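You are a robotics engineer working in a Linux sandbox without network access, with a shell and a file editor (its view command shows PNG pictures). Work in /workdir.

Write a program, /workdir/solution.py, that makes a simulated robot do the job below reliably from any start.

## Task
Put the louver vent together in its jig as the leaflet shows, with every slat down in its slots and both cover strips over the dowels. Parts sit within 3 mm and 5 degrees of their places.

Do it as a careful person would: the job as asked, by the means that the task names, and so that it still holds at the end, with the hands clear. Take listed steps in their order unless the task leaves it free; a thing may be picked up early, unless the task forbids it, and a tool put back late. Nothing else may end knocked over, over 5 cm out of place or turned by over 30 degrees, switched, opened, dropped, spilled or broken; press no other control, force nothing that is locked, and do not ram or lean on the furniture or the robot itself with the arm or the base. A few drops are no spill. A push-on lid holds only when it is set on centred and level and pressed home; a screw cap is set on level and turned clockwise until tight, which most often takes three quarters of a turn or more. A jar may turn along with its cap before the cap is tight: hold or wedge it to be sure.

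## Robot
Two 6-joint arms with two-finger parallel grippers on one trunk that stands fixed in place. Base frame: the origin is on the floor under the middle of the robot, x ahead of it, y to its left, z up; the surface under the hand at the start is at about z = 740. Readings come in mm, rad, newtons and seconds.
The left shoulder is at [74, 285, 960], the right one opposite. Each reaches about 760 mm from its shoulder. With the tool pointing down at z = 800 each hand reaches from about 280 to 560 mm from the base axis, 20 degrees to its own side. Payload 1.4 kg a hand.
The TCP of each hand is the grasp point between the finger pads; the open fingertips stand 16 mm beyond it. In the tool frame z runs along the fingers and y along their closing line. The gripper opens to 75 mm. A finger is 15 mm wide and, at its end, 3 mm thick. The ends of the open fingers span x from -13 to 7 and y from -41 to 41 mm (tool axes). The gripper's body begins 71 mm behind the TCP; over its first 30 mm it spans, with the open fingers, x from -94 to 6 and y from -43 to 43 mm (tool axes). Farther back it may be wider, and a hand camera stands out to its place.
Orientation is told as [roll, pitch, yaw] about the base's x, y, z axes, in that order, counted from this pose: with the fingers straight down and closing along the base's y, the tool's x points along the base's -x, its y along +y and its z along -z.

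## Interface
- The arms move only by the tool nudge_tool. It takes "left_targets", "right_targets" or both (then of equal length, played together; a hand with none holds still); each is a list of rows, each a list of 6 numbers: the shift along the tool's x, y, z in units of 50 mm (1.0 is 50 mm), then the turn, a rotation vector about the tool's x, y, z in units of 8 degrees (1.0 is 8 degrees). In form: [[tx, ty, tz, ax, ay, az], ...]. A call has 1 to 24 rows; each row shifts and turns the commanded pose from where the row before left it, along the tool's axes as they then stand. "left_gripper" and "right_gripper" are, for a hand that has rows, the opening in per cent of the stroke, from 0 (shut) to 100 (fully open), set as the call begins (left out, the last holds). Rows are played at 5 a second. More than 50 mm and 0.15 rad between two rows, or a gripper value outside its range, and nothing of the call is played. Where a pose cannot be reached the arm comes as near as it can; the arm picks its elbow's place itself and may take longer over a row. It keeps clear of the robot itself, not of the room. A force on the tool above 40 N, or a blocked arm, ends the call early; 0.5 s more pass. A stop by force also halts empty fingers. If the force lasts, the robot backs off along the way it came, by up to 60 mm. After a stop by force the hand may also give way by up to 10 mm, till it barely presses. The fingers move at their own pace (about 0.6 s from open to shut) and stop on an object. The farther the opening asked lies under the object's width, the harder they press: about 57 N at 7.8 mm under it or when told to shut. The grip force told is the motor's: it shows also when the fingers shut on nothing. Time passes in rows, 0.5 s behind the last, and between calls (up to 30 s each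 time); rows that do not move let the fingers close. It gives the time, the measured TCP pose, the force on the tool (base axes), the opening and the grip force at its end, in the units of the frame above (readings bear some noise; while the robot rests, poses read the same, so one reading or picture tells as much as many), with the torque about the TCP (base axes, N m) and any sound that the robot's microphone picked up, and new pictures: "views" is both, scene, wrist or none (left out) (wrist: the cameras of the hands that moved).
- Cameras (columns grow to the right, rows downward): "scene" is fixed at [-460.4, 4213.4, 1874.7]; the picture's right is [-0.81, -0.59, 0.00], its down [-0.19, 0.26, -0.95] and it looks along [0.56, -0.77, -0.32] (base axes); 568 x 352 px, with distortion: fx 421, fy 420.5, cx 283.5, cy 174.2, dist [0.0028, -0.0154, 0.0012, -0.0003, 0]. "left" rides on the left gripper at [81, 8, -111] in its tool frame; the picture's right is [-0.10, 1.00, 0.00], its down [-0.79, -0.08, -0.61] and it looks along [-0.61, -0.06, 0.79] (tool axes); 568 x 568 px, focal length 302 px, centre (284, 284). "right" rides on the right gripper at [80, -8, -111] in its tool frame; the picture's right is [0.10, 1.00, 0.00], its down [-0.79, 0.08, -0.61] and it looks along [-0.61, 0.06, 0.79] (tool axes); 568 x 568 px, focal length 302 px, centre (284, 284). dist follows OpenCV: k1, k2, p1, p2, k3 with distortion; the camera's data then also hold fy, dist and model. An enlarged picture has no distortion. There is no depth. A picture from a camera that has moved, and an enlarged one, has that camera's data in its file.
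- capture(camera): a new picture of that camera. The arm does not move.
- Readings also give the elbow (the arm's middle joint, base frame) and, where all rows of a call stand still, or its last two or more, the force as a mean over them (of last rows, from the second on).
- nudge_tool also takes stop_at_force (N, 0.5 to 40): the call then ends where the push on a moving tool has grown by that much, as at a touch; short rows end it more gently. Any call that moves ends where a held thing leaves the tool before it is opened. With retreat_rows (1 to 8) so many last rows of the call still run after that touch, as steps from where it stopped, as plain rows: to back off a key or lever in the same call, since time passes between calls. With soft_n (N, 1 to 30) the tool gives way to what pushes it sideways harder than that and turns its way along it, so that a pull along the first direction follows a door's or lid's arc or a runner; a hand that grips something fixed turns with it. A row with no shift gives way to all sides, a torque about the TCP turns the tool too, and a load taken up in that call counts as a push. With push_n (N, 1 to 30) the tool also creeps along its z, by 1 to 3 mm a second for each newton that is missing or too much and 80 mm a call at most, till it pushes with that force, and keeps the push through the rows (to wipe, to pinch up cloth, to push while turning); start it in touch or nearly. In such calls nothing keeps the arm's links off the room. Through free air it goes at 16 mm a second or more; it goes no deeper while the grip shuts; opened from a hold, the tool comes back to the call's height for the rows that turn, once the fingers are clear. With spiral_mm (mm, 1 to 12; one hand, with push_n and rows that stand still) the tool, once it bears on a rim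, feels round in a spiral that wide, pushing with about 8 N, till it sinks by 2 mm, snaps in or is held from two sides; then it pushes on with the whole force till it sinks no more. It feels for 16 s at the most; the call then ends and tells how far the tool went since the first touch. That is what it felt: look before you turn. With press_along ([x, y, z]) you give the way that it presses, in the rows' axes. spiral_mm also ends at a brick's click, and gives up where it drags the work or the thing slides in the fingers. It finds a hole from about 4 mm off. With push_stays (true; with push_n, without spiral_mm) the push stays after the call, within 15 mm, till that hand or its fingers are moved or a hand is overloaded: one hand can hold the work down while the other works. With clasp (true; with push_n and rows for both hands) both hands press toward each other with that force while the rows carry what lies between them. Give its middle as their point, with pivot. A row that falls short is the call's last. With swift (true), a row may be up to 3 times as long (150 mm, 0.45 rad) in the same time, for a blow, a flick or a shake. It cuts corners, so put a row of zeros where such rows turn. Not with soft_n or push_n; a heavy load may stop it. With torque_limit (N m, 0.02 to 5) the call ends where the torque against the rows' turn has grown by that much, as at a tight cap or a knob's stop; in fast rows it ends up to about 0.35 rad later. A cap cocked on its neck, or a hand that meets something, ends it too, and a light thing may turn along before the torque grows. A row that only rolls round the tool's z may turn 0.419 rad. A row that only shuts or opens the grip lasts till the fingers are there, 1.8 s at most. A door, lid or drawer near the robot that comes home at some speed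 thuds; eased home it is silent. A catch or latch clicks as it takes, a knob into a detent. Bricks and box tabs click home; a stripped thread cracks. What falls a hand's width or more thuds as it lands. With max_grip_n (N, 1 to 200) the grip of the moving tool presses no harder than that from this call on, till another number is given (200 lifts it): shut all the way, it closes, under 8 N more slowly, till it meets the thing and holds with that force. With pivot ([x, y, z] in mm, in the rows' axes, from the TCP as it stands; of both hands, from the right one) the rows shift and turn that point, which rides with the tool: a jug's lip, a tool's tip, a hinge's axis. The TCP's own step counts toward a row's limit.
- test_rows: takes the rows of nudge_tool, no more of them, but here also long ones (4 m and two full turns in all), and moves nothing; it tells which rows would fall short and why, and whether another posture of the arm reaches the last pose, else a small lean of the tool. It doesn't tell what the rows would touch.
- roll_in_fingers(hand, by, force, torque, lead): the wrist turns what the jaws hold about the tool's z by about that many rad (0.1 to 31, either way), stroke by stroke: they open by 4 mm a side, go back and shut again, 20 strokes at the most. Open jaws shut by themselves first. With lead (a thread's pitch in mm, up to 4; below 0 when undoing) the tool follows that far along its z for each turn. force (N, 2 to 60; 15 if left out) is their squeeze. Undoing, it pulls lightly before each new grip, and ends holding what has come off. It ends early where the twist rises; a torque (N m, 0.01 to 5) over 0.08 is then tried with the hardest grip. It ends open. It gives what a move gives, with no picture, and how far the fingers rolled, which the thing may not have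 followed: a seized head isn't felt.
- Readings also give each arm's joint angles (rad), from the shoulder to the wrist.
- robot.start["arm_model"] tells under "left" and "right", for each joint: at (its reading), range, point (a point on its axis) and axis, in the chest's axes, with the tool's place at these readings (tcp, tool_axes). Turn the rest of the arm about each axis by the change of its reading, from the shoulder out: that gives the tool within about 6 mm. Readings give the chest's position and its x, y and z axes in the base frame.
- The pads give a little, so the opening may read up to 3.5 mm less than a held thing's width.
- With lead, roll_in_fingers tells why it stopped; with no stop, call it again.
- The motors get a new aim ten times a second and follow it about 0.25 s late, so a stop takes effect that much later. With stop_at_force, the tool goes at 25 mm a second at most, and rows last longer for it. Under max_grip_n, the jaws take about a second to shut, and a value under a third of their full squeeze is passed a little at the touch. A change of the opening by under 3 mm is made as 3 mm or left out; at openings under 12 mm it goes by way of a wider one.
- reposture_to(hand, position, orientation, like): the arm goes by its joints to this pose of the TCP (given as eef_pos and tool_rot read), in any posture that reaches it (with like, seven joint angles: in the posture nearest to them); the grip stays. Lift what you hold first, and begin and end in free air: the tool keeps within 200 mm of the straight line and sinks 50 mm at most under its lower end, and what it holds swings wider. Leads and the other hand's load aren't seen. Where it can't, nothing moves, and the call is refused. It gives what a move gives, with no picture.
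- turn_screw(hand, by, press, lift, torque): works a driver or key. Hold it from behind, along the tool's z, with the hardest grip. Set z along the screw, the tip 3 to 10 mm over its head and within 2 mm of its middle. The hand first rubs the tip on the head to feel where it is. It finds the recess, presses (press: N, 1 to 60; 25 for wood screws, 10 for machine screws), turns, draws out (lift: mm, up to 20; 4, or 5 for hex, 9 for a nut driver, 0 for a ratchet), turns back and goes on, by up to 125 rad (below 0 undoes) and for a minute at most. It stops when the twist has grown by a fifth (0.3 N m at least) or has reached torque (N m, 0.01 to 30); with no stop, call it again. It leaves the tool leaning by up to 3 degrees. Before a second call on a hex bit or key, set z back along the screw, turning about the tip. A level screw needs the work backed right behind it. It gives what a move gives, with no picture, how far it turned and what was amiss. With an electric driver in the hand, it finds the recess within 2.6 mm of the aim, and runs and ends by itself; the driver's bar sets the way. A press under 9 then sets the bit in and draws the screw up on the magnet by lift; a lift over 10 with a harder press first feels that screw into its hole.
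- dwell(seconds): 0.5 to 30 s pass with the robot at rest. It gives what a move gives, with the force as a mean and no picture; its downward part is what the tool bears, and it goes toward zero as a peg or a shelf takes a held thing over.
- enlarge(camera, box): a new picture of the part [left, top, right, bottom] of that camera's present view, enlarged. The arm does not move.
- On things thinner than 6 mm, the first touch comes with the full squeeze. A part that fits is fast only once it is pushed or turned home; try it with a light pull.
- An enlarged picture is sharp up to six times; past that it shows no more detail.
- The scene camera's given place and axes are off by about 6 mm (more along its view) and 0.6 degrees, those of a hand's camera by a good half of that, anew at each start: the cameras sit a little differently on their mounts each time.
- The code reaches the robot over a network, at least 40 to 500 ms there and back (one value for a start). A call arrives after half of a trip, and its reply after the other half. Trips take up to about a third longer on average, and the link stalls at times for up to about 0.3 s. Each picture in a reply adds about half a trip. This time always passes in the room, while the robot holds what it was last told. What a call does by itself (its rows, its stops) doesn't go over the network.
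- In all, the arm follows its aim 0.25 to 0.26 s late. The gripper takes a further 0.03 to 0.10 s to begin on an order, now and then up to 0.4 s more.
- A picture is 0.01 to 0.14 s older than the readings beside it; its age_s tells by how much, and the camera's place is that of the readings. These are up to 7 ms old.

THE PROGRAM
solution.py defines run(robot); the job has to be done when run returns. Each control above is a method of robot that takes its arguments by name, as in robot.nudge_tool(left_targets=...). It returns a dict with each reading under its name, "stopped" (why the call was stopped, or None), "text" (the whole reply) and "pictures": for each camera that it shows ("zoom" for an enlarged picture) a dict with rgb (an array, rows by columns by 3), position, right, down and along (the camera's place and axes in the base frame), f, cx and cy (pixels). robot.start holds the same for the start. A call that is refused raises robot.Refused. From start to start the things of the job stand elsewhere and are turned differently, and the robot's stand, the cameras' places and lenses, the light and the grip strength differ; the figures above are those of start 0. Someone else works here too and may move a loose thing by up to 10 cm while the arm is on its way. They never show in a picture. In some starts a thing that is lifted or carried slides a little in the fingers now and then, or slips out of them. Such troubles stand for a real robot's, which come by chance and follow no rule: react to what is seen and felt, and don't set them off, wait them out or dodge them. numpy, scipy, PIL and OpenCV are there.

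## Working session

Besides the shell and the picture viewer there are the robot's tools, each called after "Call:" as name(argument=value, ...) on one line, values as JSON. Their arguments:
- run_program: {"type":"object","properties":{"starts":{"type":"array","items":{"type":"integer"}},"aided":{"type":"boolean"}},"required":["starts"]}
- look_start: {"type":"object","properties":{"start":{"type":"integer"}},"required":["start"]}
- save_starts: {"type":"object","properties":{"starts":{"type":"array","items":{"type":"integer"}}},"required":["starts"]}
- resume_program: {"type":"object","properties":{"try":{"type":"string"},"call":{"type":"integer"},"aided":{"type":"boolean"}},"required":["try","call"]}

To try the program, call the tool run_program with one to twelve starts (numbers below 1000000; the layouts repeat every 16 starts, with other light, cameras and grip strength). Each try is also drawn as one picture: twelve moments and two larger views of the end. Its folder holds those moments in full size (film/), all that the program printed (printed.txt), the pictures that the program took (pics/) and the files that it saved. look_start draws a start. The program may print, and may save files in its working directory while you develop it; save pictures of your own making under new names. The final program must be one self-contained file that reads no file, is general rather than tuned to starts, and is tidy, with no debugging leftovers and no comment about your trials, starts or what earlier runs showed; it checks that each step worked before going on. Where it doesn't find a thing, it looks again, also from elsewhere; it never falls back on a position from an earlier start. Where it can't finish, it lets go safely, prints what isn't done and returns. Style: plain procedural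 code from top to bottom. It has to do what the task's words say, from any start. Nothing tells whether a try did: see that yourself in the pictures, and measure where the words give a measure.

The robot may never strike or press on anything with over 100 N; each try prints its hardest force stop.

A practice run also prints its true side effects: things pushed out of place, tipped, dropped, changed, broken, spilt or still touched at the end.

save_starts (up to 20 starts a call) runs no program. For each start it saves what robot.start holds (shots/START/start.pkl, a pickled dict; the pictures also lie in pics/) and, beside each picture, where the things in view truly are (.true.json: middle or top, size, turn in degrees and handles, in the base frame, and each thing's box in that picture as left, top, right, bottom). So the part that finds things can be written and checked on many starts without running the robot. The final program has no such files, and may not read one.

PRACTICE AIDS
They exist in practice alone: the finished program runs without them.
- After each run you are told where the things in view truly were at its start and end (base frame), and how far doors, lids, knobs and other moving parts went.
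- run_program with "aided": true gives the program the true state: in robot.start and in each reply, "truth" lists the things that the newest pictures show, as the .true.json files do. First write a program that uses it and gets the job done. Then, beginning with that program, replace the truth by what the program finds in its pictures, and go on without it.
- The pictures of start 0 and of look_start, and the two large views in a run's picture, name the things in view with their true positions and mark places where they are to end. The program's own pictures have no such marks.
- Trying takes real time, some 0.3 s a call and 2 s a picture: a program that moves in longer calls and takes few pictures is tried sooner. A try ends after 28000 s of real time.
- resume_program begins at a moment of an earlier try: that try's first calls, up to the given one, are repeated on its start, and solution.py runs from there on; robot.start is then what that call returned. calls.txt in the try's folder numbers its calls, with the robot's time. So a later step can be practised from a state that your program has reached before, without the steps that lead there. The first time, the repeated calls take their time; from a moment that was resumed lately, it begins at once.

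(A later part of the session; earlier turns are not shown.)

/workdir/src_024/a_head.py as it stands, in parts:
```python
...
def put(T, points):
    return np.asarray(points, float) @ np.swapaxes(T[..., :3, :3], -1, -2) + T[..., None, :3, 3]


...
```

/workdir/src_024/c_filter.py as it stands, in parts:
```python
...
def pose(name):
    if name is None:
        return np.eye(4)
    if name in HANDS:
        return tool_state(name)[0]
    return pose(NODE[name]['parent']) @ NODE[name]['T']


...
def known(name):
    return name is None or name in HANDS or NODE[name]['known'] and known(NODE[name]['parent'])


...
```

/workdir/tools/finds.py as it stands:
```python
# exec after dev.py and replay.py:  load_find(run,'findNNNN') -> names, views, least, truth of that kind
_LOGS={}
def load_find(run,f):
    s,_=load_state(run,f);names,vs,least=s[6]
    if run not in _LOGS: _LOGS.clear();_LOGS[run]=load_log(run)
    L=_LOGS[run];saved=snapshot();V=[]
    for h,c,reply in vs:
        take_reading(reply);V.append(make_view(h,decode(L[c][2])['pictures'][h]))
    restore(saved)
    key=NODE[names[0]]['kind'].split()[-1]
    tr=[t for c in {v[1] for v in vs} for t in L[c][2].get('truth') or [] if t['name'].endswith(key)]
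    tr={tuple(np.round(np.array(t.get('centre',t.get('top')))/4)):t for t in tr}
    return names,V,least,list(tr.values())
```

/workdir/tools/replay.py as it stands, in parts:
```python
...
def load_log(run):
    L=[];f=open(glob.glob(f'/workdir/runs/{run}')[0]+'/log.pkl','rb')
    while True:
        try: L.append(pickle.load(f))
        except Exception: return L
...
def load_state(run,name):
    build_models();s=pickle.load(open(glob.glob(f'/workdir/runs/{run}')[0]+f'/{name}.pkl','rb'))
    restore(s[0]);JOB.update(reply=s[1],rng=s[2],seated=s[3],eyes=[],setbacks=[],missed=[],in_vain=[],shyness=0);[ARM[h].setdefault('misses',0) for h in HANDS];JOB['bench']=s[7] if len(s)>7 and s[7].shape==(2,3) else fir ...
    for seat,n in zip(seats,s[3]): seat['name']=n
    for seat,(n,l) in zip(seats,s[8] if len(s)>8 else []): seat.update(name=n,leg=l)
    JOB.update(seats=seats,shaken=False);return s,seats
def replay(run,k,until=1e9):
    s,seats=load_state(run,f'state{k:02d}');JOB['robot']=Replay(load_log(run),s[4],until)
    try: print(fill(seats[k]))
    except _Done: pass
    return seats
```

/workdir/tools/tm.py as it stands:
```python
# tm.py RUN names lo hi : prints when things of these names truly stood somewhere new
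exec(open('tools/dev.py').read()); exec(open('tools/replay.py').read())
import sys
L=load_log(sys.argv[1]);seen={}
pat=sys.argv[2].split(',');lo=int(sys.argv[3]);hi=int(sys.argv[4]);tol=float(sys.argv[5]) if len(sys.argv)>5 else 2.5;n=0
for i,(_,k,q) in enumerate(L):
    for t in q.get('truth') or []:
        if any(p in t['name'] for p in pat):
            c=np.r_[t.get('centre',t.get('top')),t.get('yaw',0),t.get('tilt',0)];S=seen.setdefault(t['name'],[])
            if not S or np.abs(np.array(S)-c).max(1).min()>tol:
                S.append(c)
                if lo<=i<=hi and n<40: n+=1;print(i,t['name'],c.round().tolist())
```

View /workdir/view/a.jpg

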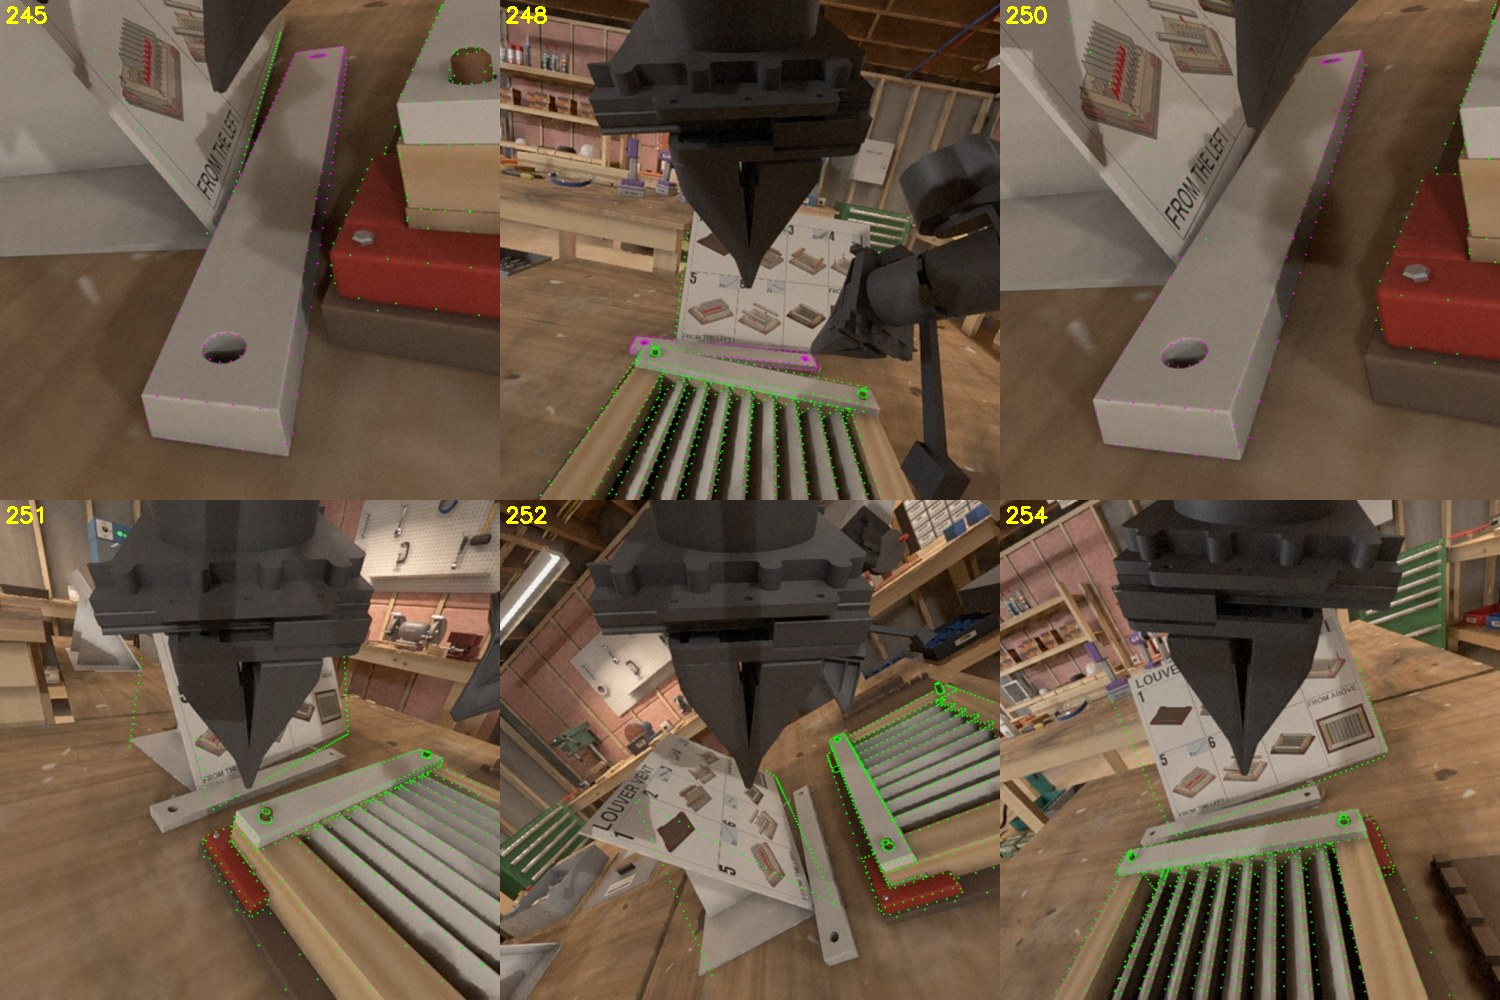

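```bash
cd /workdir && grep -n "^def " src/d_vision.py && sed -n '/^def level_pose/,$p' src/d_vision.py
```

```text
10:def make_view(hand, picture):
16:def project(view, points):
20:def in_picture(view, points, border=4):
26:def finger_offsets(width):
30:def hand_bodies(T, width, own=False):
36:def bodies_in_room(hand, own=True):
44:def hidden(eye, points, bodies):
61:def model_edges(kind, T, eye):
80:def visible_edges(view, C, kind, T, bodies):
96:def sample(image, pixels):
102:def edge_peaks(view, pixels, normals, reach, blur, to_red):
119:def best_draw(offsets, strengths, weights, A, reach, fine):
141:def fit_edges(view, C, kind, T, prior, bodies):
177:def support(tally):
182:def credit(tally):
187:def measure(view, name, least=0.42):
203:def measure_fingers(view):
216:def register(view, names):
236:def measure_all(view, names=None):
253:def on_level(view, C, pixels, height):
259:def off_stops(points):
265:def sight_jig(view):
304:def prepare_search(view):
336:def top_outline(name, roll=0):
356:def look_up(maps, layer, pixels):
361:def outline_score(view, C, edges, T, half=None):
377:def edge_evidence(sights, edges, T, half=None):
383:def colour_evidence(sights, points):
389:def dowel_evidence(sights, spots, T):
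395:def distinct(places, score, count, mm, degrees):
405:def level_pose(places, height):
409:def same_both_ways(name, roll):
413:def places_by_edges(name, sights, height, roll):
434:def places_of_block(name, sights, height):
445:def level_guesses(name, sights, roll=0):
466:def rolled_guesses(name, sights):
472:def at_hand(points):
477:def vacant(name, places, height):
493:def blot_known(view, C):
503:def frames_along(middles, ways):
510:def stray_lines(sights, longest):
533:def bars_on_lines(kind, sights):
549:def dowels_on_spots(sights):
563:def fallen_guesses(name, sights):
587:def sunk(T, core):
592:def afloat(T, core):
598:def try_pose(name, T, views, level):
607:def find(names, views, least, methods=(level_guesses,)):
629:def list_things():
def level_pose(places, height):
    return shift(places[:, 0], places[:, 1], height) @ spin(z=places[:, 2])


def same_both_ways(name, roll):
    return 'stile' not in name and len(family(name)) == 1 and roll % 180 == 0


def places_by_edges(name, sights, height, roll):
    """Lay the outline along the straight segments of each view. Gives the places and their judge."""
    edges, guides, level = top_outline(name, roll)
    half, found = np.abs(edges[:, 0]).max(), [np.zeros((0, 3))]
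    turns = (0,) if same_both_ways(name, roll) else (0, 180)
    for view, C in sights:
        places = []
        for a, b in on_level(view, C, view['segments'], height + level)[..., :2] @ [1, 1j]:
            spare = half + 8 - abs(b - a) / 2
            if 0 < spare < 0.8 * half + 8 and abs(a + b) < 2200:
                slide, guide, flip = grid(np.arange(-spare, spare, 4), guides, turns)
                yaw = np.angle(b - a) + np.radians(flip)
                middle = (a + b) / 2 + (slide - 1j * guide) * np.exp(1j * yaw)
                places.append(np.c_[middle.real, middle.imag, np.degrees(yaw)])
        if places:
            places = vacant(name, np.vstack(places), height)
            value, share = outline_score(view, C, edges[:50], level_pose(places, height))
            found.append(places[distinct(places, (value + 0.06) / (share + 0.4), 25, 8, 3)])
    return np.vstack(found), lambda T: edge_evidence(sights, edges, T)


def places_of_block(name, sights, height):
    """Put the first of the block's dowels on each red spot of the views. Gives the places and their judge."""
    spots = np.array([put(NODE[n]['T'], triple([10, -4, 23], 0, 0)) for n in family(name)[1:]])
    cells = triple(*grid(np.arange(120, 900, 3), np.arange(-750, 750, 3), height + spots[0, 0, 2]))
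    cells = cells[distinct(cells, colour_evidence(sights, cells), 150, 4, 1)]
    k, yaw = grid(np.arange(len(cells)), np.arange(0, 360, 3))
    middle = cells[k] @ [1, 1j, 0] - (spots[0, 0] @ [1, 1j, 0]) * np.exp(1j * np.radians(yaw))
    places, edges = vacant(name, np.c_[middle.real, middle.imag, yaw], height), top_outline(name)[0][:40]
    return places, lambda T: dowel_evidence(sights, spots, T) + edge_evidence(sights, edges, T) / 2


def level_guesses(name, sights, roll=0):
    """The poses at which a thing that stands on the table fits all the views best."""
    half = MODEL[NODE[name]['kind']]['half']
    height = TABLE + half[2]
    if name == 'block':
        places, judge = places_of_block(name, sights, height)
    else:
        places, judge = places_by_edges(name, sights, height, roll)
    if not len(places):
        return []
    for count, stride in ((40, 3.0), (20, 2.0), (10, 1.0)):
        places = np.repeat(places[distinct(places, judge(level_pose(places, height)), count, 10, 4)], 20, 0)
        steps = JOB['rng'].standard_normal(places.shape) * stride * (1, 1, 30 / half[0])
        places = places + steps * (np.arange(len(places)) % 20 > 0)[:, None]
    if same_both_ways(name, roll):
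        places[:, 2] %= 180
    T = level_pose(places, height)
    score = judge(T)
    return [T[k] @ spin(x=roll) for k in distinct(places, score, 5, 14, 5) if score[k] > 0.75 * score.max()]


def rolled_guesses(name, sights):
    """The same for a stile or rail that lies on its side or on its back."""
    sights = [(blot_known(view, C), C) for view, C in sights]
    return [T for roll in (90, 180, 270)[:2 + ('stile' in name)] for T in level_guesses(name, sights, roll)]


def at_hand(points):
    """Which points lie near enough to an arm for a part there to be taken."""
    return np.min([np.linalg.norm(points[..., :2] - ARM[hand]['base'][:2], axis=-1) for hand in HANDS], 0) < 780


def vacant(name, places, height):
    """Those places at which a thing would be clear of the other things."""
    half = MODEL[NODE[name]['kind']]['half']
    foot = triple(*grid(np.linspace(-0.9, 0.9, 5), (-0.7, 0, 0.7), -1)) * half + 3 * UP
    nearest = put(level_pose(places, height), foot)[..., 0].min(1)
    wanted = np.abs(places[:, 1]) < 900 if name == 'leaflet' else at_hand(places)
    places = places[wanted & (nearest > max(pose('jig')[0, 3] - 260, 110))]
    for T, kind in obstacles(family(name)):
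        size = MODEL[kind]['half']
        near = np.hypot(*(places[:, :2] - T[:2, 3]).T) < np.linalg.norm(half) + np.linalg.norm(size)
        points = put(inv(T) @ level_pose(places[near], height), foot)
        near[near] = (np.abs(points) < size - 1).all(-1).any(-1)
        places = places[~near]
    return places


def blot_known(view, C):
    """The view with the edges of the known things marked as telling nothing."""
    mask, bodies = np.zeros(view['warmth'].shape, np.uint8), bodies_in_room(view['hand'])
    for name in things():
        edges = visible_edges(view, C, NODE[name]['kind'], pose(name), bodies)[0]
        ends = put(inv(C) @ pose(name), edges[:, None, :3] + edges[:, None, 3:6] * [[-7], [7]])
        cv2.polylines(mask, list(np.rint(project(view, ends)).astype(np.int32)), False, 1, 3)
    return dict(view, maps=np.where(mask, np.float16(-1), view['maps']))


def frames_along(middles, ways):
    """Frames at these points with x along these ways."""
    x = unit(ways)
    y = unit(np.cross(UP + 1e-6, x))
    return frame(middles, np.stack([x, y, np.cross(x, y)], -1))


def stray_lines(sights, longest):
    """Set each segment out in depth to where the other views show it too. Gives those that no known thing explains."""
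    heights = TABLE + np.array(grid(*[np.arange(-2, 105, 3.0)] * 2)).T[..., None]
    samples = np.c_[triple(np.linspace(0.05, 0.95, 8), 0, 0), np.tile((0.1, 0, 0, 1), (8, 1))]
    lines, scores = [np.zeros((2, 3))], [0]
    for view, C in sights:
        for segment in view['segments']:
            a, b = on_level(view, C, segment, heights).transpose(1, 0, 2)
            T, length = frame(a, (b - a)[..., None] * (1, 0, 0)), np.linalg.norm(b - a, axis=1)
            own = edge_evidence([(view, C)], samples, T[:1])[0]
            likely = (length < longest) & (over_bench((a + b) / 2) > -150) & at_hand((a + b) / 2)
            if own > 0.2 and likely.any():
                value = edge_evidence([sight for sight in sights if sight[0] is not view], samples, T) * likely
                k = value.argmax()
                lines.append([a[k], b[k]])
                scores.append(own * value[k] ** 2 * min(length[k], 120) ** 0.5)
    lines = np.array(lines)
    middles = lines.mean(1, keepdims=True)
    free = point_clearance(middles, obstacles())
    free[point_clearance(middles + 30 * UP, [body for body in obstacles() if body[1] == 'leaflet']) < 30] = 0
    return lines[[k for k in np.argsort(scores)[::-1] if 2.5 < free[k] < 70][:30]]


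def bars_on_lines(kind, sights):
    """Lay an edge of a bar along each stray line, rolled and slid in all ways. Gives the best poses and their judge."""
    half, found = MODEL[kind]['half'], [np.zeros((0, 4, 4))]
    box = np.vstack(bar(half, 8, 2)[0])
    box[:, 6] = np.where(box[:, 3], 0.6, 0.4) / np.where(box[:, 3], 32, len(box) - 32)
    for a, b in stray_lines(sights, 2 * half[0] + 10):
        spare = half[0] + 6 - np.linalg.norm(b - a) / 2
        sides = (1,) if half[1] == half[2] else (1, -1)
        roll, side, slide = grid(np.arange(0, 360, 12), sides, np.arange(-spare, spare, 5))
        T = frames_along((a + b) / 2, b - a) @ spin(x=roll) @ shift(slide, side * half[1], half[2])
        T = T[put(T, corners(half))[..., 2].min(1) > TABLE - 12]
        places = np.c_[T[:, :2, 3], np.degrees(np.arcsin(np.abs(T[:, 2, 1])))]
        found.append(T[distinct(places, edge_evidence(sights, box, T, half), 4, 15, 20)])
    return np.vstack(found), lambda T: edge_evidence(sights, box, T, half)


def dowels_on_spots(sights):
    """Lay a dowel through each red spot over the bench, in all ways. Gives the best poses and their judge."""
    rng, spots = JOB['rng'], triple([[-24, -12, 0, 12, 24]], 0, 0)
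    cells = triple(*grid(np.arange(120, 850, 4), np.arange(-700, 700, 4), TABLE + np.arange(5, 75, 5)))
    score = np.concatenate([colour_evidence(sights, part) for part in np.array_split(cells, 20)])
    best = np.argsort(-score)[:3000]
    best = best[point_clearance(cells[best, None], obstacles(['comb'])) > 2.5]
    found = [np.zeros((0, 4, 4))]
    for cell in cells[best[distinct(cells[best] * (1, 1, 0), score[best], 60, 9, 1)]]:
        T = frames_along(cell, rng.normal(0, (1, 1, 0.4), (600, 3))) @ shift(rng.uniform(-24, 24, 600))
        found.append(T[np.argsort(-dowel_evidence(sights, spots, T))[:2]])
    return np.vstack(found), lambda T: dowel_evidence(sights, spots, T)


def fallen_guesses(name, sights):
    """The poses at which a part that may lie anyhow fits all the views best."""
    rng, kind, sights = JOB['rng'], NODE[name]['kind'], [(blot_known(view, C), C) for view, C in sights]
    edges, half = MODEL[kind]['edges'], MODEL[kind]['half']
    T, judge = dowels_on_spots(sights) if kind == 'dowel' else bars_on_lines(kind, sights)
    if not len(T):
        return []
    core = edges[::len(edges) // 40 + 1, :3] * np.maximum(1 - 4 / half, 0)
    shaped = 'stile' in kind or kind == 'rail'    # these look different on each of their sides
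    for count, mm in ((120, 3), (80, 3), (50, 2), (30, 2), (20, 1.5), (20, 1), (20, 1), (20, 0.6)):
        steps = rng.standard_normal((len(T[:count]), 30, 6)) * mm * np.r_[2, 1, 1, 1 / half[1:].max(), 1 / half[[0, 0]]]
        tried = T[:count, None] @ twist(steps * (rng.random(steps.shape) < 0.4) * (np.arange(30) > 0)[:, None])
        score = judge(tried.reshape(-1, 4, 4)).reshape(-1, 30)
        score -= afloat(tried, core) + (0 if shaped else sunk(tried, core))
        T, score = tried[np.arange(len(tried)), score.argmax(1)], score.max(1)
        T, score = T[np.argsort(-score)], -np.sort(-score)
    if shaped:
        turns = np.vstack([spin(x=np.arange(0, 360, 90)) @ spin(z=flip) for flip in (0, 180)[:1 + ('stile' in kind)]])
        T = (T[:, None] @ turns).reshape(-1, 4, 4)
        score = edge_evidence(sights, edges, T, half) + np.repeat(score, len(turns)) - sunk(T, core)
    places = np.c_[T[:, :2, 3], (90 * T[:, 2, 2] + 45 * T[:, 2, 1]) * shaped]
    return list(T[distinct(places, score, 5, 8, 25)])


def sunk(T, core):
    """The cost of poses at which the points of a part's core stick in something."""
    return 0.05 * np.maximum(-point_clearance(put(T, core), obstacles(['comb', 'block'])), 0)


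def afloat(T, core):
    """The cost of poses at which a part rests on nothing, or would tip as one half of it rests on nothing."""
    gaps = [np.maximum(point_clearance(put(T, core[side * core[:, 0] > -8]), obstacles()) - 9, 0) for side in (-1, 1)]
    return 0.01 * np.where(np.abs(T[..., 2, 0]) > 0.9, np.min(gaps, 0), np.max(gaps, 0))


def try_pose(name, T, views, level):
    """Set a thing at a pose in the room, standing level there or not, and fit it to the views. Gives its tally."""
    degrees = 150 / MODEL[NODE[name]['kind']]['half'][0]
    doubt = spread((2.5, 2.5, 0.25), (0.12, 0.12, degrees)) if level else spread((4, 2, 2), (5, degrees, degrees))
    set_node(name, 'jig', inv(pose('jig')) @ T, doubt)
    members = [n for n in family(name) if n not in ('comb', 'block')]
    return sum(sum(measure_all(view, members).values()) for view in views)


def find(names, views, least, methods=(level_guesses,)):
    """Look all over these views for things, and keep the best find. True if there is one."""
    sights = []
    for view in views:
        take_reading(view['reply'])
        prepare_search(view)
        sights.append((view, pose(view['hand'] + ' camera')))
    saved, best = snapshot(), (least, None)
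    for name, method in itertools.product(names, methods):
        for T in method(name, sights):
            score = credit(try_pose(name, T, views, method is level_guesses))
            middle, others = pose(name)[:3, 3], obstacles([*family(name), 'comb', 'block'])
            score -= 0.1 * min(sum(np.linalg.norm(middle - place) < 25 for place in JOB['in_vain']), 2)
            free = point_clearance(middle[None], others) > -1
            if score > best[0] and free and (name == 'leaflet' or at_hand(middle)):
                best = score, snapshot()
            restore(saved)
    if best[1]:
        restore(best[1])
    return bool(best[1])


def list_things():
    """Name all the things of the job; the slats and dowels begin in their holders."""
    for name in ('leaflet', 'comb', 'block', 'near stile', 'far stile', 'rail 1', 'rail 2', 'strip 1', 'strip 2'):
        set_node(name, 'jig', np.eye(4), np.zeros(6), name.rstrip(' 12'))
        NODE[name]['known'] = False
    for k in range(8):
        set_node(f'slat {k + 1}', 'comb', shift(0, 28 * k - 98, 16), spread((1, 0.4, 0.2), (1.5, 0.1, 0.3)), 'slat')
    for k in range(4):
        set_node(f'dowel {k + 1}', 'block', shift(45 * k - 67.5, 0, 23) @ spin(y=-90),
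                 spread((0.2, 0.6, 0.6), (0, 1.5, 1.5)), 'dowel')
```

```bash
cd /workdir && python3 tools/tm.py 026_start403 strip,leaflet 0 200 2; cat tools/replay.py; cat /tmp/d1.py; cat tools/findbench.py | head -40
```

```text
0 cover strip [697.0, 136.0, 746.0, -80.0, 180.0]
0 cover strip [610.0, 70.0, 796.0, 90.0, 0.0]
9 cover strip [716.0, 121.0, 746.0, -81.0, 180.0]
35 cover strip [721.0, 115.0, 746.0, -86.0, 180.0]
# exec after dev.py:  replay(run, state, calls=None) runs fill() from a saved state on the logged replies
import pickle
class _Done(BaseException): pass
def load_log(run):
    L=[];f=open(glob.glob(f'/workdir/runs/{run}')[0]+'/log.pkl','rb')
    while True:
        try: L.append(pickle.load(f))
        except Exception: return L
def decode(q):
    q=dict(q)
    if q.get('pictures'): q['pictures']={c:dict(p,rgb=cv2.imdecode(p['rgb'],1)) for c,p in q['pictures'].items()}
    return q
class Replay:
    replay=True
    class Refused(Exception): pass
    def __init__(s,L,at,until): s.L=L;s.at=at;s.until=until;s.start=decode(L[0][2])
    def __getattr__(s,n):
        def f(**k):
            s.at+=1
            if s.at>=len(s.L) or s.at>s.until or s.L[s.at][0]!=n: print('replay ends at',s.at,n);raise _Done()
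            return decode(s.L[s.at][2])
        return f
def first_bench(run):
    s=snapshot();restore(pickle.load(open(glob.glob(f'/workdir/runs/{run}')[0]+'/state00.pkl','rb'))[0]);b=np.percentile(np.vstack([marks(n) for n in things()]),(0,100),axis=0);restore(s);return b
def load_state(run,name):
    build_models();s=pickle.load(open(glob.glob(f'/workdir/runs/{run}')[0]+f'/{name}.pkl','rb'))
    restore(s[0]);JOB.update(reply=s[1],rng=s[2],seated=s[3],eyes=[],setbacks=[],missed=[],in_vain=[],shyness=0);[ARM[h].setdefault('misses',0) for h in HANDS];JOB['bench']=s[7] if len(s)>7 and s[7].shape==(2,3) else first_bench(run);seats=list_seats()
    for seat,n in zip(seats,s[3]): seat['name']=n
    for seat,(n,l) in zip(seats,s[8] if len(s)>8 else []): seat.update(name=n,leg=l)
    JOB.update(seats=seats,shaken=False);return s,seats
def replay(run,k,until=1e9):
    s,seats=load_state(run,f'state{k:02d}');JOB['robot']=Replay(load_log(run),s[4],until)
    try: print(fill(seats[k]))
    except _Done: pass
    return seats
exec(open('tools/dev.py').read()); exec(open('tools/replay.py').read())
import sys
for run,sb,name in [a.split(',') for a in sys.argv[1:]]:
    s,seats=load_state(run,sb);NODE[name]['known']=True;T=pose(name);print(run,name,T[:3,3].round(),T[:3,0],T[:3,2],JOB['bench'].round().ravel())
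    for _ in range(3):
        t=time.time();leg=plan_drag(name)
        if leg: print('  ',leg['hand'],round(leg['cost'],1),put(leg['touch'],[(0,0,16)])[0],(T@leg['touch'])[:3,2],leg['move'][:3,3].round(),leg['goal'][:3,3].round(),leg['goal'][:3,0],round(time.time()-t,1))
        else: print('   none')
import sys,glob,os,time
exec(open('tools/dev.py').read()); exec(open('tools/replay.py').read());exec(open('tools/finds.py').read())
part,n,tag=int(sys.argv[1]),int(sys.argv[2]),sys.argv[3]
runs=sorted({f.split('/')[1] for f in glob.glob('runs/02[123]*/find*.pkl')})[part::n]
out=open(f'/tmp/fb_{tag}_{part}.txt','w')
for run in runs:
    for f in sorted(glob.glob(f'runs/{run}/find*.pkl')):
        f=os.path.basename(f)[:-4]
        try: names,V,least,tr=load_find(run,f)
        except Exception as e: print(run,f,'ERR',repr(e)[:60],file=out,flush=True);continue
        name=names[0];kind=NODE[name]['kind']
        if (len(sys.argv)>4 and kind.split()[-1] not in sys.argv[4]) or least<0.4 or kind not in HANDLING or len(V)>5: continue
        JOB['rng']=np.random.default_rng(1);JOB.setdefault('in_vain',[])
        if not isinstance(JOB.get('bench'),np.ndarray) or np.shape(JOB['bench'])!=(2,3): JOB['bench']=np.percentile(np.vstack([marks(n) for n in things()]),(0,100),axis=0)
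        methods=[level_guesses]*(kind not in ('slat','dowel'))+[fallen_guesses]+[rolled_guesses]*('stile' in kind or kind=='rail')
        others=[pose(n)[:3,3] for n in things() if n!=name and NODE[n]['kind'].split()[-1]==kind.split()[-1]]
        tr=[t for t in tr if not any(np.linalg.norm(np.array(t.get('centre',t.get('top')))-o)<12 for o in others)]
        t0=time.time();ok=find([name],V,least,methods);dt=time.time()-t0
        p=pose(name)[:3,3];d=min([np.linalg.norm(p-np.array(t.get('centre',t.get('top')))) for t in tr] or [999])
        print(run,f,kind.split()[-1],len(V),'MISS' if not ok else 'good' if d<16 else 'WRONG',round(d) if ok else '-',p.round() if ok else '',[(t.get('centre'),t.get('tilt')) for t in tr][:2],round(dt),file=out,flush=True)
```

```bash
cd /workdir && cat tools/finds.py; grep -n -A14 "def leaflet\|leaflet" src/b_models.py | head -60; sed -n 1,250p src/d_vision.py
```

```text
# exec after dev.py and replay.py:  load_find(run,'findNNNN') -> names, views, least, truth of that kind
_LOGS={}
def load_find(run,f):
    s,_=load_state(run,f);names,vs,least=s[6]
    if run not in _LOGS: _LOGS.clear();_LOGS[run]=load_log(run)
    L=_LOGS[run];saved=snapshot();V=[]
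    for h,c,reply in vs:
        take_reading(reply);V.append(make_view(h,decode(L[c][2])['pictures'][h]))
    restore(saved)
    key=NODE[names[0]]['kind'].split()[-1]
    tr=[t for c in {v[1] for v in vs} for t in L[c][2].get('truth') or [] if t['name'].endswith(key)]
    tr={tuple(np.round(np.array(t.get('centre',t.get('top')))/4)):t for t in tr}
    return names,V,least,list(tr.values())
121:def leaflet_shape():
122-    foot, top = [(x, y, -132.5) for x in (-210, 210) for y in (-96.5, 96.5)], [(-210, 0, 132.5), (210, 0, 132.5)]
123-    edges = [line(foot[k], foot[k + 2], 40) for k in (0, 1)]
124-    edges += [line(p, top[k // 2], 24) for k, p in enumerate(foot)]
125-    return edges, [hull(foot + top)]
126-
127-
128-def finger_points(side):
129-    return np.array([(x, side * y, z) for z, back, thick in FINGER for x in (back, FINGER_FRONT) for y in (0, thick)])
130-
131-
132-def finger_shape(side):
133-    """Its edges are those that the hand's own camera sees against the room when it is open."""
134-    outer = [(FINGER_FRONT, side * thick, z) for z, back, thick in FINGER[:5]]
135-    inner = [(back, 0, z) for z, back, thick in FINGER[:5]]
--
157:        'leaflet': (leaflet_shape(), (210, 96.5, 132.5)),
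158-        'finger+': (finger_shape(1), (94, 28, 57)),
159-        'finger-': (finger_shape(-1), (94, 28, 57)),
160-        'palm': (([np.zeros((0, 7))], palm), (102, 62, 215)),
161-        'link': (bar((34, 34, 34), 1, 1), (34, 34, 34)),
162-        'beam': (([np.zeros((0, 7))], [block((-200, 160), (-545, 545), (770, 859))]), (200, 545, 859)),
163-        'mast': (([np.zeros((0, 7))], [block((-70, 35), (-40, 40), (859, 1600))]), (70, 40, 1600)),
164-    }
165-    for kind, ((edges, solids), half) in shapes.items():
166-        most = max(len(s) for s in solids)
167-        padded = [np.pad(s, ((0, most - len(s)), (0, 0)), 'edge') for s in solids]
168-        MODEL[kind] = dict(edges=np.vstack(edges), solids=np.array(padded), half=np.array(half, float))


# ---------------------------------------------------------------- fitting edges to pictures

FREE_ROWS = 392                # below this row the hand's own body fills its picture
FIT_FLOOR = spread(0.12, 0.04)
SURPRISE = spread(2.5, 0.5)    # how far an arm may stand from its error model in a new kind of posture


def make_view(hand, picture):
    rgb = np.asarray(picture['rgb'])
    return dict(hand=hand, reply=JOB['reply'], f=picture['f'], centre=np.array([picture['cx'], picture['cy']]) - 0.5,
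                log=np.log(rgb.astype(np.float32) + 12), horizon=(FREE_ROWS - 284) / 302)


def project(view, points):
    return view['f'] * points[..., :2] / np.maximum(points[..., 2:], 1) + view['centre']


def in_picture(view, points, border=4):
    pixels = project(view, points)
    inside = ((pixels > border) & (pixels < len(view['log']) - 1 - border)).all(-1)
    return inside & (points[..., 2] > 30) & (points[..., 1] < view['horizon'] * points[..., 2])


def finger_offsets(width):
    return {'finger+': shift(y=width / 2), 'finger-': shift(y=-width / 2)}


def hand_bodies(T, width, own=False):
    """What a hand hides, as pose, kind and margin."""
    bodies = [(T @ offset, kind, 2.0) for kind, offset in finger_offsets(width).items()]
    return bodies if own else bodies + [(T, 'palm', 2.0)]


def bodies_in_room(hand, own=True):
    """What may hide things from a hand's camera, with or without its own fingers."""
    bodies = [(pose(name), NODE[name]['kind'], -0.3) for name in things()]
    bodies += [(np.eye(4), 'beam', 3), (np.eye(4), 'mast', 0)]
    bodies += hand_bodies(pose(OTHER[hand]), ARM[OTHER[hand]]['width'])
    return bodies + hand_bodies(pose(hand), ARM[hand]['width'], True) * own


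def hidden(eye, points, bodies):
    """True where the line of sight from the eye to a point passes through a body."""
    hit = np.zeros(len(points), bool)
    rays = unit(points - eye)
    for T, kind, margin in bodies:
        model, to = MODEL[kind], T[:3, 3] - eye
        near = ~hit & (to @ to - np.maximum(rays @ to, 0) ** 2 < 1.1 * model['half'] @ model['half'])
        if near.any():
            normals = model['solids'][..., :3]
            outside = normals @ (-to @ T[:3, :3]) + model['solids'][..., 3] - margin
            rate = np.einsum('nk,spk->nsp', (points[near] - eye) @ T[:3, :3], normals)
            t = -outside / np.where(np.abs(rate) < 1e-9, 1e-9, rate)
            first, last = np.where(rate <= -1e-9, t, 0).max(2), np.where(rate > -1e-9, t, 1).min(2)
            hit[near] = (np.maximum(first, 0) < np.minimum(last, 1)).any(1)
    return hit


def model_edges(kind, T, eye):
    """Edge samples of a thing in its own frame; those of a dowel depend on where it is seen from."""
    if kind != 'dowel':
        return MODEL[kind]['edges']
    x, y, z = put(inv(T), [eye])[0]
    edges = [MODEL[kind]['edges']]
    for end in (-1, 1):
        facing, steep = x * end > 29, abs(x - 29 * end) > np.hypot(y, z)
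        arcs = [(27, 5, np.arange(-50, 51, 25) + 180 * facing)] * bool(steep)
        arcs += [(29, 3.2, np.arange(0, 360, 45) if facing else np.arange(-50, 51, 25))] * bool(facing or not steep)
        for reach, radius, degrees in arcs:
            t = np.radians(degrees)
            edges.append(np.c_[triple(end * reach, radius * np.sin(t), radius * np.cos(t)),
                               triple(0, np.cos(t), -np.sin(t)), 1 + 0 * t])
    edges = np.vstack(edges)
    R = turn([np.arctan2(-y, z), 0, 0])
    return np.c_[edges[:, :3] @ R.T, edges[:, 3:6] @ R.T, edges[:, 6]]


def visible_edges(view, C, kind, T, bodies):
    """The samples that the camera at C sees, their pixels and normals, and how a twist moves them."""
    edges = model_edges(kind, T, C[:3, 3])
    seen = inv(C) @ T
    edges = edges[in_picture(view, put(seen, edges[:, :3]))]
    edges = edges[~hidden(C[:3, 3], put(T, edges[:, :3]), bodies)]
    points = put(seen, edges[:, :3])
    tangents = project(view, points + edges[:, 3:6] @ seen[:3, :3].T) - project(view, points)
    long = np.linalg.norm(tangents, axis=1) > 0.15 * view['f'] / points[:, 2]
    edges, points, tangents = edges[long], points[long], unit(tangents[long])
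    normals = np.c_[-tangents[:, 1], tangents[:, 0]]
    pull = np.c_[normals, -(normals * points[:, :2]).sum(1) / points[:, 2]] * view['f'] / points[:, 2:]
    pull = pull @ seen[:3, :3]
    return edges, project(view, points), normals, np.c_[pull, np.cross(edges[:, :3], pull)]


def sample(image, pixels):
    flat = pixels.reshape(len(pixels), -1, 2).astype(np.float32)
    values = cv2.remap(image, flat[..., 0], flat[..., 1], cv2.INTER_LINEAR, borderMode=cv2.BORDER_REPLICATE)
    return values.reshape(pixels.shape[:-1] + image.shape[2:])


def edge_peaks(view, pixels, normals, reach, blur, to_red):
    """Offsets and strengths of the clearest steps along each normal; where to_red is 1 or -1, of steps to red."""
    steps = np.arange(-reach - 3, reach + 3.1, 0.5)
    along = pixels[:, None] + steps[:, None] * normals[:, None]
    sideways = 1.5 * np.c_[normals[:, 1], -normals[:, 0]][:, None]
    profile = sum(sample(view['log'], along + s * sideways) for s in (-1, 0, 1)) / 3
    slope = gaussian_filter1d(profile, 2 * blur, axis=1, order=1)[:, 6:-6] * 2 * blur / 0.9
    redder = 2 * (slope[..., 0] - slope[..., 1]) * to_red[:, None]
    slope = np.where(to_red[:, None], redder, np.sqrt((slope ** 2).mean(2)))
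    inner = slope[:, 1:-1]
    tops = np.where((inner > slope[:, :-2]) & (inner >= slope[:, 2:]) & (inner > 0.012), inner, 0)
    j = np.argsort(-tops, axis=1)[:, :3 + reach // 6]
    a, b, c, height = (np.take_along_axis(v, j, 1) for v in (slope[:, :-2], inner, slope[:, 2:], tops))
    offsets = (j + 1 + np.clip(0.5 * (a - c) / np.minimum(a - 2 * b + c, -1e-9), -0.5, 0.5)) / 2 - reach
    return offsets, height ** 2 / (height ** 2 + 0.04 ** 2)


def best_draw(offsets, strengths, weights, A, reach, fine):
    """The draw z of the prior whose shifts A z meet the most edges, by annealed sampling."""
    rng, steps = JOB['rng'], np.arange(-reach, reach + 0.1, 0.5)
    rows = np.arange(len(A)) * (len(steps) + 2)
    draws = rng.standard_normal((1500, 6))
    draws[0] = 0
    width = max(np.sqrt((A ** 2).sum(1).mean()) / 3, fine)
    while True:
        table = (strengths[..., None] * np.exp(-0.5 * ((offsets[..., None] - steps) / width) ** 2)).max(1)
        table = np.pad(table * weights[:, None], ((0, 0), (1, 1))).ravel()
        stride = np.linalg.cholesky(np.linalg.inv(3 * A.T @ A / len(A) / width ** 2 + 4 * np.eye(6)))
        for _ in range(2):
            bins = np.clip(np.rint(2 * (draws @ A.T + reach)).astype(int) + 1, 0, len(steps) + 1)
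            score = table[bins + rows].sum(1) - 0.7 * (draws ** 2).sum(1)
            best = draws[np.argsort(-score)[:20]]
            draws = np.repeat(best, 20, 0) + rng.standard_normal((400, 6)) @ stride.T * rng.uniform(0.2, 1.2, (400, 1))
            draws[::20] = best
        if width <= fine:
            return best[0]
        width = max(width / 1.7, fine)


def fit_edges(view, C, kind, T, prior, bodies):
    """Fit one model to a view. Gives the measurement and how well the edges bear it out, or None."""
    d, own = np.zeros(6), [kind] * ('solids' in MODEL[kind])
    for first in (True, False):
        moved = T @ twist(d)
        edges, pixels, normals, J = visible_edges(view, C, kind, moved, bodies + [(moved, k, -0.3) for k in own])
        if len(edges) < 10:
            return None
        weights = edges[:, 6]
        scale = view['f'] / np.median(put(inv(C) @ moved, edges[:, :3])[:, 2])
        fine = np.hypot(0.7, 0.3 * scale)
        doubt = np.sqrt(np.einsum('ni,ij,nj->n', J, prior, J).mean()) if first else 0
        reach = int(np.clip(3 * doubt + 3 * fine, 4, 70))
        inward = np.sign(((project(view, (inv(C) @ moved)[:3, 3]) - pixels) * normals).sum(1))
        to_red = inward * (np.abs(edges[:, 0]) < 28) * (kind == 'dowel')
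        offsets, strengths = edge_peaks(view, pixels, normals, reach, np.hypot(0.85, 0.25 * scale), to_red)
        offsets += (J @ d)[:, None]
        if doubt > fine:
            root = np.linalg.cholesky(prior)
            d = root @ best_draw(offsets, strengths, weights, J @ root, reach, 1.2 * fine)
        for width in fine * np.array([1.5, 1.2, 1, 1, 1]):
            near = strengths * np.exp(-0.5 * ((offsets - (J @ d)[:, None]) / width) ** 2)
            total = near.sum(1)
            borne = total / (total + 0.15)
            W = J.T * (borne * weights / (1.3 * width) ** 2)
            H, g = W @ J, W @ ((near * offsets).sum(1) / np.maximum(total, 1e-12))
            d = prior @ np.linalg.solve(np.eye(6) + H @ prior, g)
        if np.abs(J @ d).max() < 2 * fine:
            break
    met = near.max(1)
    crosswise = np.abs(J[:, 0]) > 0.5 * np.linalg.norm(J[:, :3], axis=1)
    ends = crosswise & (np.abs(edges[:, 0]) > 0.75 * MODEL[kind]['half'][0])
    tally = np.array([[weights[part] @ met[part], weights[part].sum()] for part in (~ends, ends)])
    return dict(H=H, g=g, twist=d, tally=tally)


def support(tally):
    """A tally holds the edge samples that were met and those in sight: of the body, and of the ends."""
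    return tally[:, 0].sum() / (tally[:, 1].sum() + 3)


def credit(tally):
    """Like support, but the ends count for much: a bar that slid along itself misses only there."""
    return (tally[:, 0] / (tally[:, 1] + (8, 3))) @ (0.6, 0.4)


def measure(view, name, least=0.42):
    """Fit a thing to a view and take the fit in if the picture bears it out. Gives the edge tally."""
    camera, kind, T = view['hand'] + ' camera', NODE[name]['kind'], pose(name)
    C = pose(camera)
    if not in_picture(view, put(inv(C) @ T, MODEL[kind]['edges'][::2, :3])).any():
        return np.zeros((2, 2))
    A = relation(name, camera)
    bodies = [b for b in bodies_in_room(view['hand']) if b[1] != kind or not np.array_equal(b[0], T)]
    fit = fit_edges(view, C, kind, T, A @ JOB['P'] @ A.T + np.diag(FIT_FLOOR ** 2), bodies)
    if fit is None:
        return np.zeros((2, 2))
    if support(fit['tally']) > least:
        absorb(A, fit['H'], fit['g'], FIT_FLOOR)
    return fit['tally']


def measure_fingers(view):
    """Fit the open fingers to their own camera's picture, which tells how it sits on its mount."""
    take_reading(view['reply'])
    hand, camera = view['hand'], view['hand'] + ' camera'
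    offsets = finger_offsets(ARM[hand]['width'])
    both = [MODEL[kind]['edges'] + np.r_[T[:3, 3], 0, 0, 0, 0] for kind, T in offsets.items()]
    MODEL['fingers'] = dict(edges=np.vstack(both), half=MODEL['finger+']['half'])
    A = relation(hand, camera)
    fit = fit_edges(view, pose(camera), 'fingers', pose(hand), A @ JOB['P'] @ A.T + np.diag(FIT_FLOOR ** 2), [])
    if fit and support(fit['tally']) > 0.55:
        absorb(A, fit['H'], fit['g'], spread(0.3, 1.0))


def register(view, names):
    """Fit things that stand still to a view all at once, which finds the camera's place even if it is far off."""
    take_reading(view['reply'])
    hand, camera = view['hand'], view['hand'] + ' camera'
    C, bodies, rows = pose(camera), bodies_in_room(view['hand']), []
    for name in names:
        kind, T = NODE[name]['kind'], inv(pose('jig')) @ pose(name)
        edges = visible_edges(view, C, kind, pose(name), bodies)[0]
        weight = min(0.6, 70 / (len(edges) + 1))
        rows.append(np.c_[put(T, edges[:, :3]), edges[:, 3:6] @ T[:3, :3].T, edges[:, 6] * weight])
    MODEL['room'] = dict(edges=np.vstack(rows), half=MODEL['jig']['half'])
    A, at = relation('jig', camera), NODE[hand + ' play']['at']
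    root = A[:, at] * SURPRISE
    fit = fit_edges(view, C, 'room', pose('jig'), A @ JOB['P'] @ A.T + root @ root.T, [])
    if fit and fit['tally'][:, 1].sum() > 45 and support(fit['tally']) > 0.4:
        surprise = np.linalg.solve(A[:, at], fit['twist'])
        JOB['P'][at, at] += np.outer(surprise, surprise) / 2
        absorb(A, fit['H'] / 4, fit['g'] / 4, FIT_FLOOR)


def measure_all(view, names=None):
    """Fit the things to a view, those that the camera's place is best fixed by first."""
    take_reading(view['reply'])
    C = inv(pose(view['hand'] + ' camera'))

    def worth(name):
        edges = MODEL[NODE[name]['kind']]['edges']
        own = JOB['P'][NODE[name]['at'], NODE[name]['at']]
        sure = 1 if name == 'jig' else 1 / (1 + np.trace(own[:3, :3]))
        return sure * in_picture(view, put(C @ pose(name), edges[:, :3])).sum()

    names = [n for n in things() if n not in ('leaflet', 'comb', 'block')] if names is None else names
    return {name: measure(view, name) for name in sorted(names, key=worth, reverse=True)}
```

```bash
cd /workdir && cat > /tmp/f1.py <<'E'
exec(open('tools/dev.py').read()); exec(open('tools/replay.py').read());exec(open('tools/finds.py').read())
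names,V,least,tr=load_find('026_start403','find1073')
print(pose('leaflet')[:3,3],pose('leaflet')[:3,:2].T, put(pose('leaflet'),[(x,y,-132.5) for x in(-210,210) for y in (-96.5,96.5)]))
for run in sorted(glob.glob('runs/02[24]_*')):
    run=os.path.basename(run)
    try: s,_=load_state(run,'state00')
    except Exception as e: continue
    L=load_log(run);t=[t for _,_,q in L[:200] for t in q.get('truth') or [] if 'leaflet' in t['name']]
    if t: print(run,known('leaflet'),(pose('leaflet')[:3,3]-t[0]['centre']).round(),t[0]['centre'],t[0].get('size'),t[0]['yaw'],round(np.degrees(np.arctan2(*pose('leaflet')[1::-1,0]))))
E
python3 /tmp/f1.py 2>&1 | tail -32
```

```text
Traceback (most recent call last):
  File "/tmp/f1.py", line 2, in <module>
    names,V,least,tr=load_find('026_start403','find1073')
                     ~~~~~~~~~^^^^^^^^^^^^^^^^^^^^^^^^^^^
  File "<string>", line 8, in load_find
IndexError: list index out of range
```

```bash
cd /workdir && cat > /tmp/f1.py <<'E'
exec(open('tools/dev.py').read()); exec(open('tools/replay.py').read());exec(open('tools/finds.py').read())
_LOGS['026_start403']=[None]*1028+load_log('026_start403')
names,V,least,tr=load_find('026_start403','find1073')
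print(pose('leaflet')[:3,3],pose('leaflet')[:3,:2].T, put(pose('leaflet'),[(x,y,-132.5) for x in(-210,210) for y in (-96.5,96.5)]))
for run in sorted(glob.glob('runs/02[24]_*')):
    run=os.path.basename(run)
    try: s,_=load_state(run,'state00')
    except Exception as e: continue
    L=load_log(run);t=[t for _,_,q in L[:200] for t in q.get('truth') or [] if 'leaflet' in t['name']]
    if t: print(run,known('leaflet'),(pose('leaflet')[:3,3]-t[0]['centre']).round(),t[0]['centre'],t[0].get('size'),t[0]['yaw'],round(np.degrees(np.arctan2(*pose('leaflet')[1::-1,0]))))
E
python3 /tmp/f1.py 2>&1 | tail -32
```

```text
[855.54  27.34 872.53] [[-0.23  0.97 -0.  ]
 [-0.97 -0.23  0.  ]] [[ 997.81 -154.89  740.16]
 [ 809.99 -199.32  740.16]
 [ 901.12  253.83  739.89]
 [ 713.3   209.4   739.89]]
022_start208 True [-2. -2. -0.] [806.0, 162.0, 873.0] [420.0, 193.0, 265.0] -101.0 79
022_start210 True [-4. 16. -0.] [827.0, 58.0, 873.0] [420.0, 193.0, 265.0] -85.0 96
022_start211 True [ 11. -14.  -0.] [845.0, 38.0, 873.0] [420.0, 193.0, 265.0] -76.0 103
022_start212 True [10. 11. -1.] [866.0, 196.0, 873.0] [420.0, 193.0, 265.0] -86.0 95
022_start217 True [-4. 18. -1.] [763.0, 91.0, 873.0] [420.0, 193.0, 265.0] -98.0 83
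022_start218 True [ 3. 14. -1.] [861.0, 49.0, 873.0] [420.0, 193.0, 265.0] -84.0 96
022_start219 True [-1. 22. -1.] [783.0, 164.0, 873.0] [420.0, 193.0, 265.0] -87.0 94
022_start223 True [-5. -3. -0.] [707.0, 200.0, 873.0] [420.0, 193.0, 265.0] -94.0 86
024_start401 True [ 11. -25.  -0.] [724.0, 72.0, 873.0] [420.0, 193.0, 265.0] -79.0 99
024_start403 True [ 10. -11.  -0.] [845.0, 38.0, 873.0] [420.0, 193.0, 265.0] -76.0 103
024_start405 True [-4. 19. -1.] [809.0, 155.0, 873.0] [420.0, 193.0, 265.0] -83.0 98
024_start406 True [ 7.  4. -0.] [825.0, 206.0, 873.0] [420.0, 193.0, 265.0] -93.0 87
024_start407 True [ 0. -3. -0.] [720.0, 207.0, 873.0] [420.0, 193.0, 265.0] -85.0 95
024_start409 True [-3. 16. -1.] [763.0, 91.0, 873.0] [420.0, 193.0, 265.0] -98.0 83
024_start410 True [ 4. 17. -1.] [861.0, 49.0, 873.0] [420.0, 193.0, 265.0] -84.0 97
024_start413 True [-2.  3. -0.] [881.0, 115.0, 873.0] [420.0, 193.0, 265.0] -84.0 96
024_start415 True [-5. -1. -0.] [707.0, 200.0, 873.0] [420.0, 193.0, 265.0] -94.0 86
```

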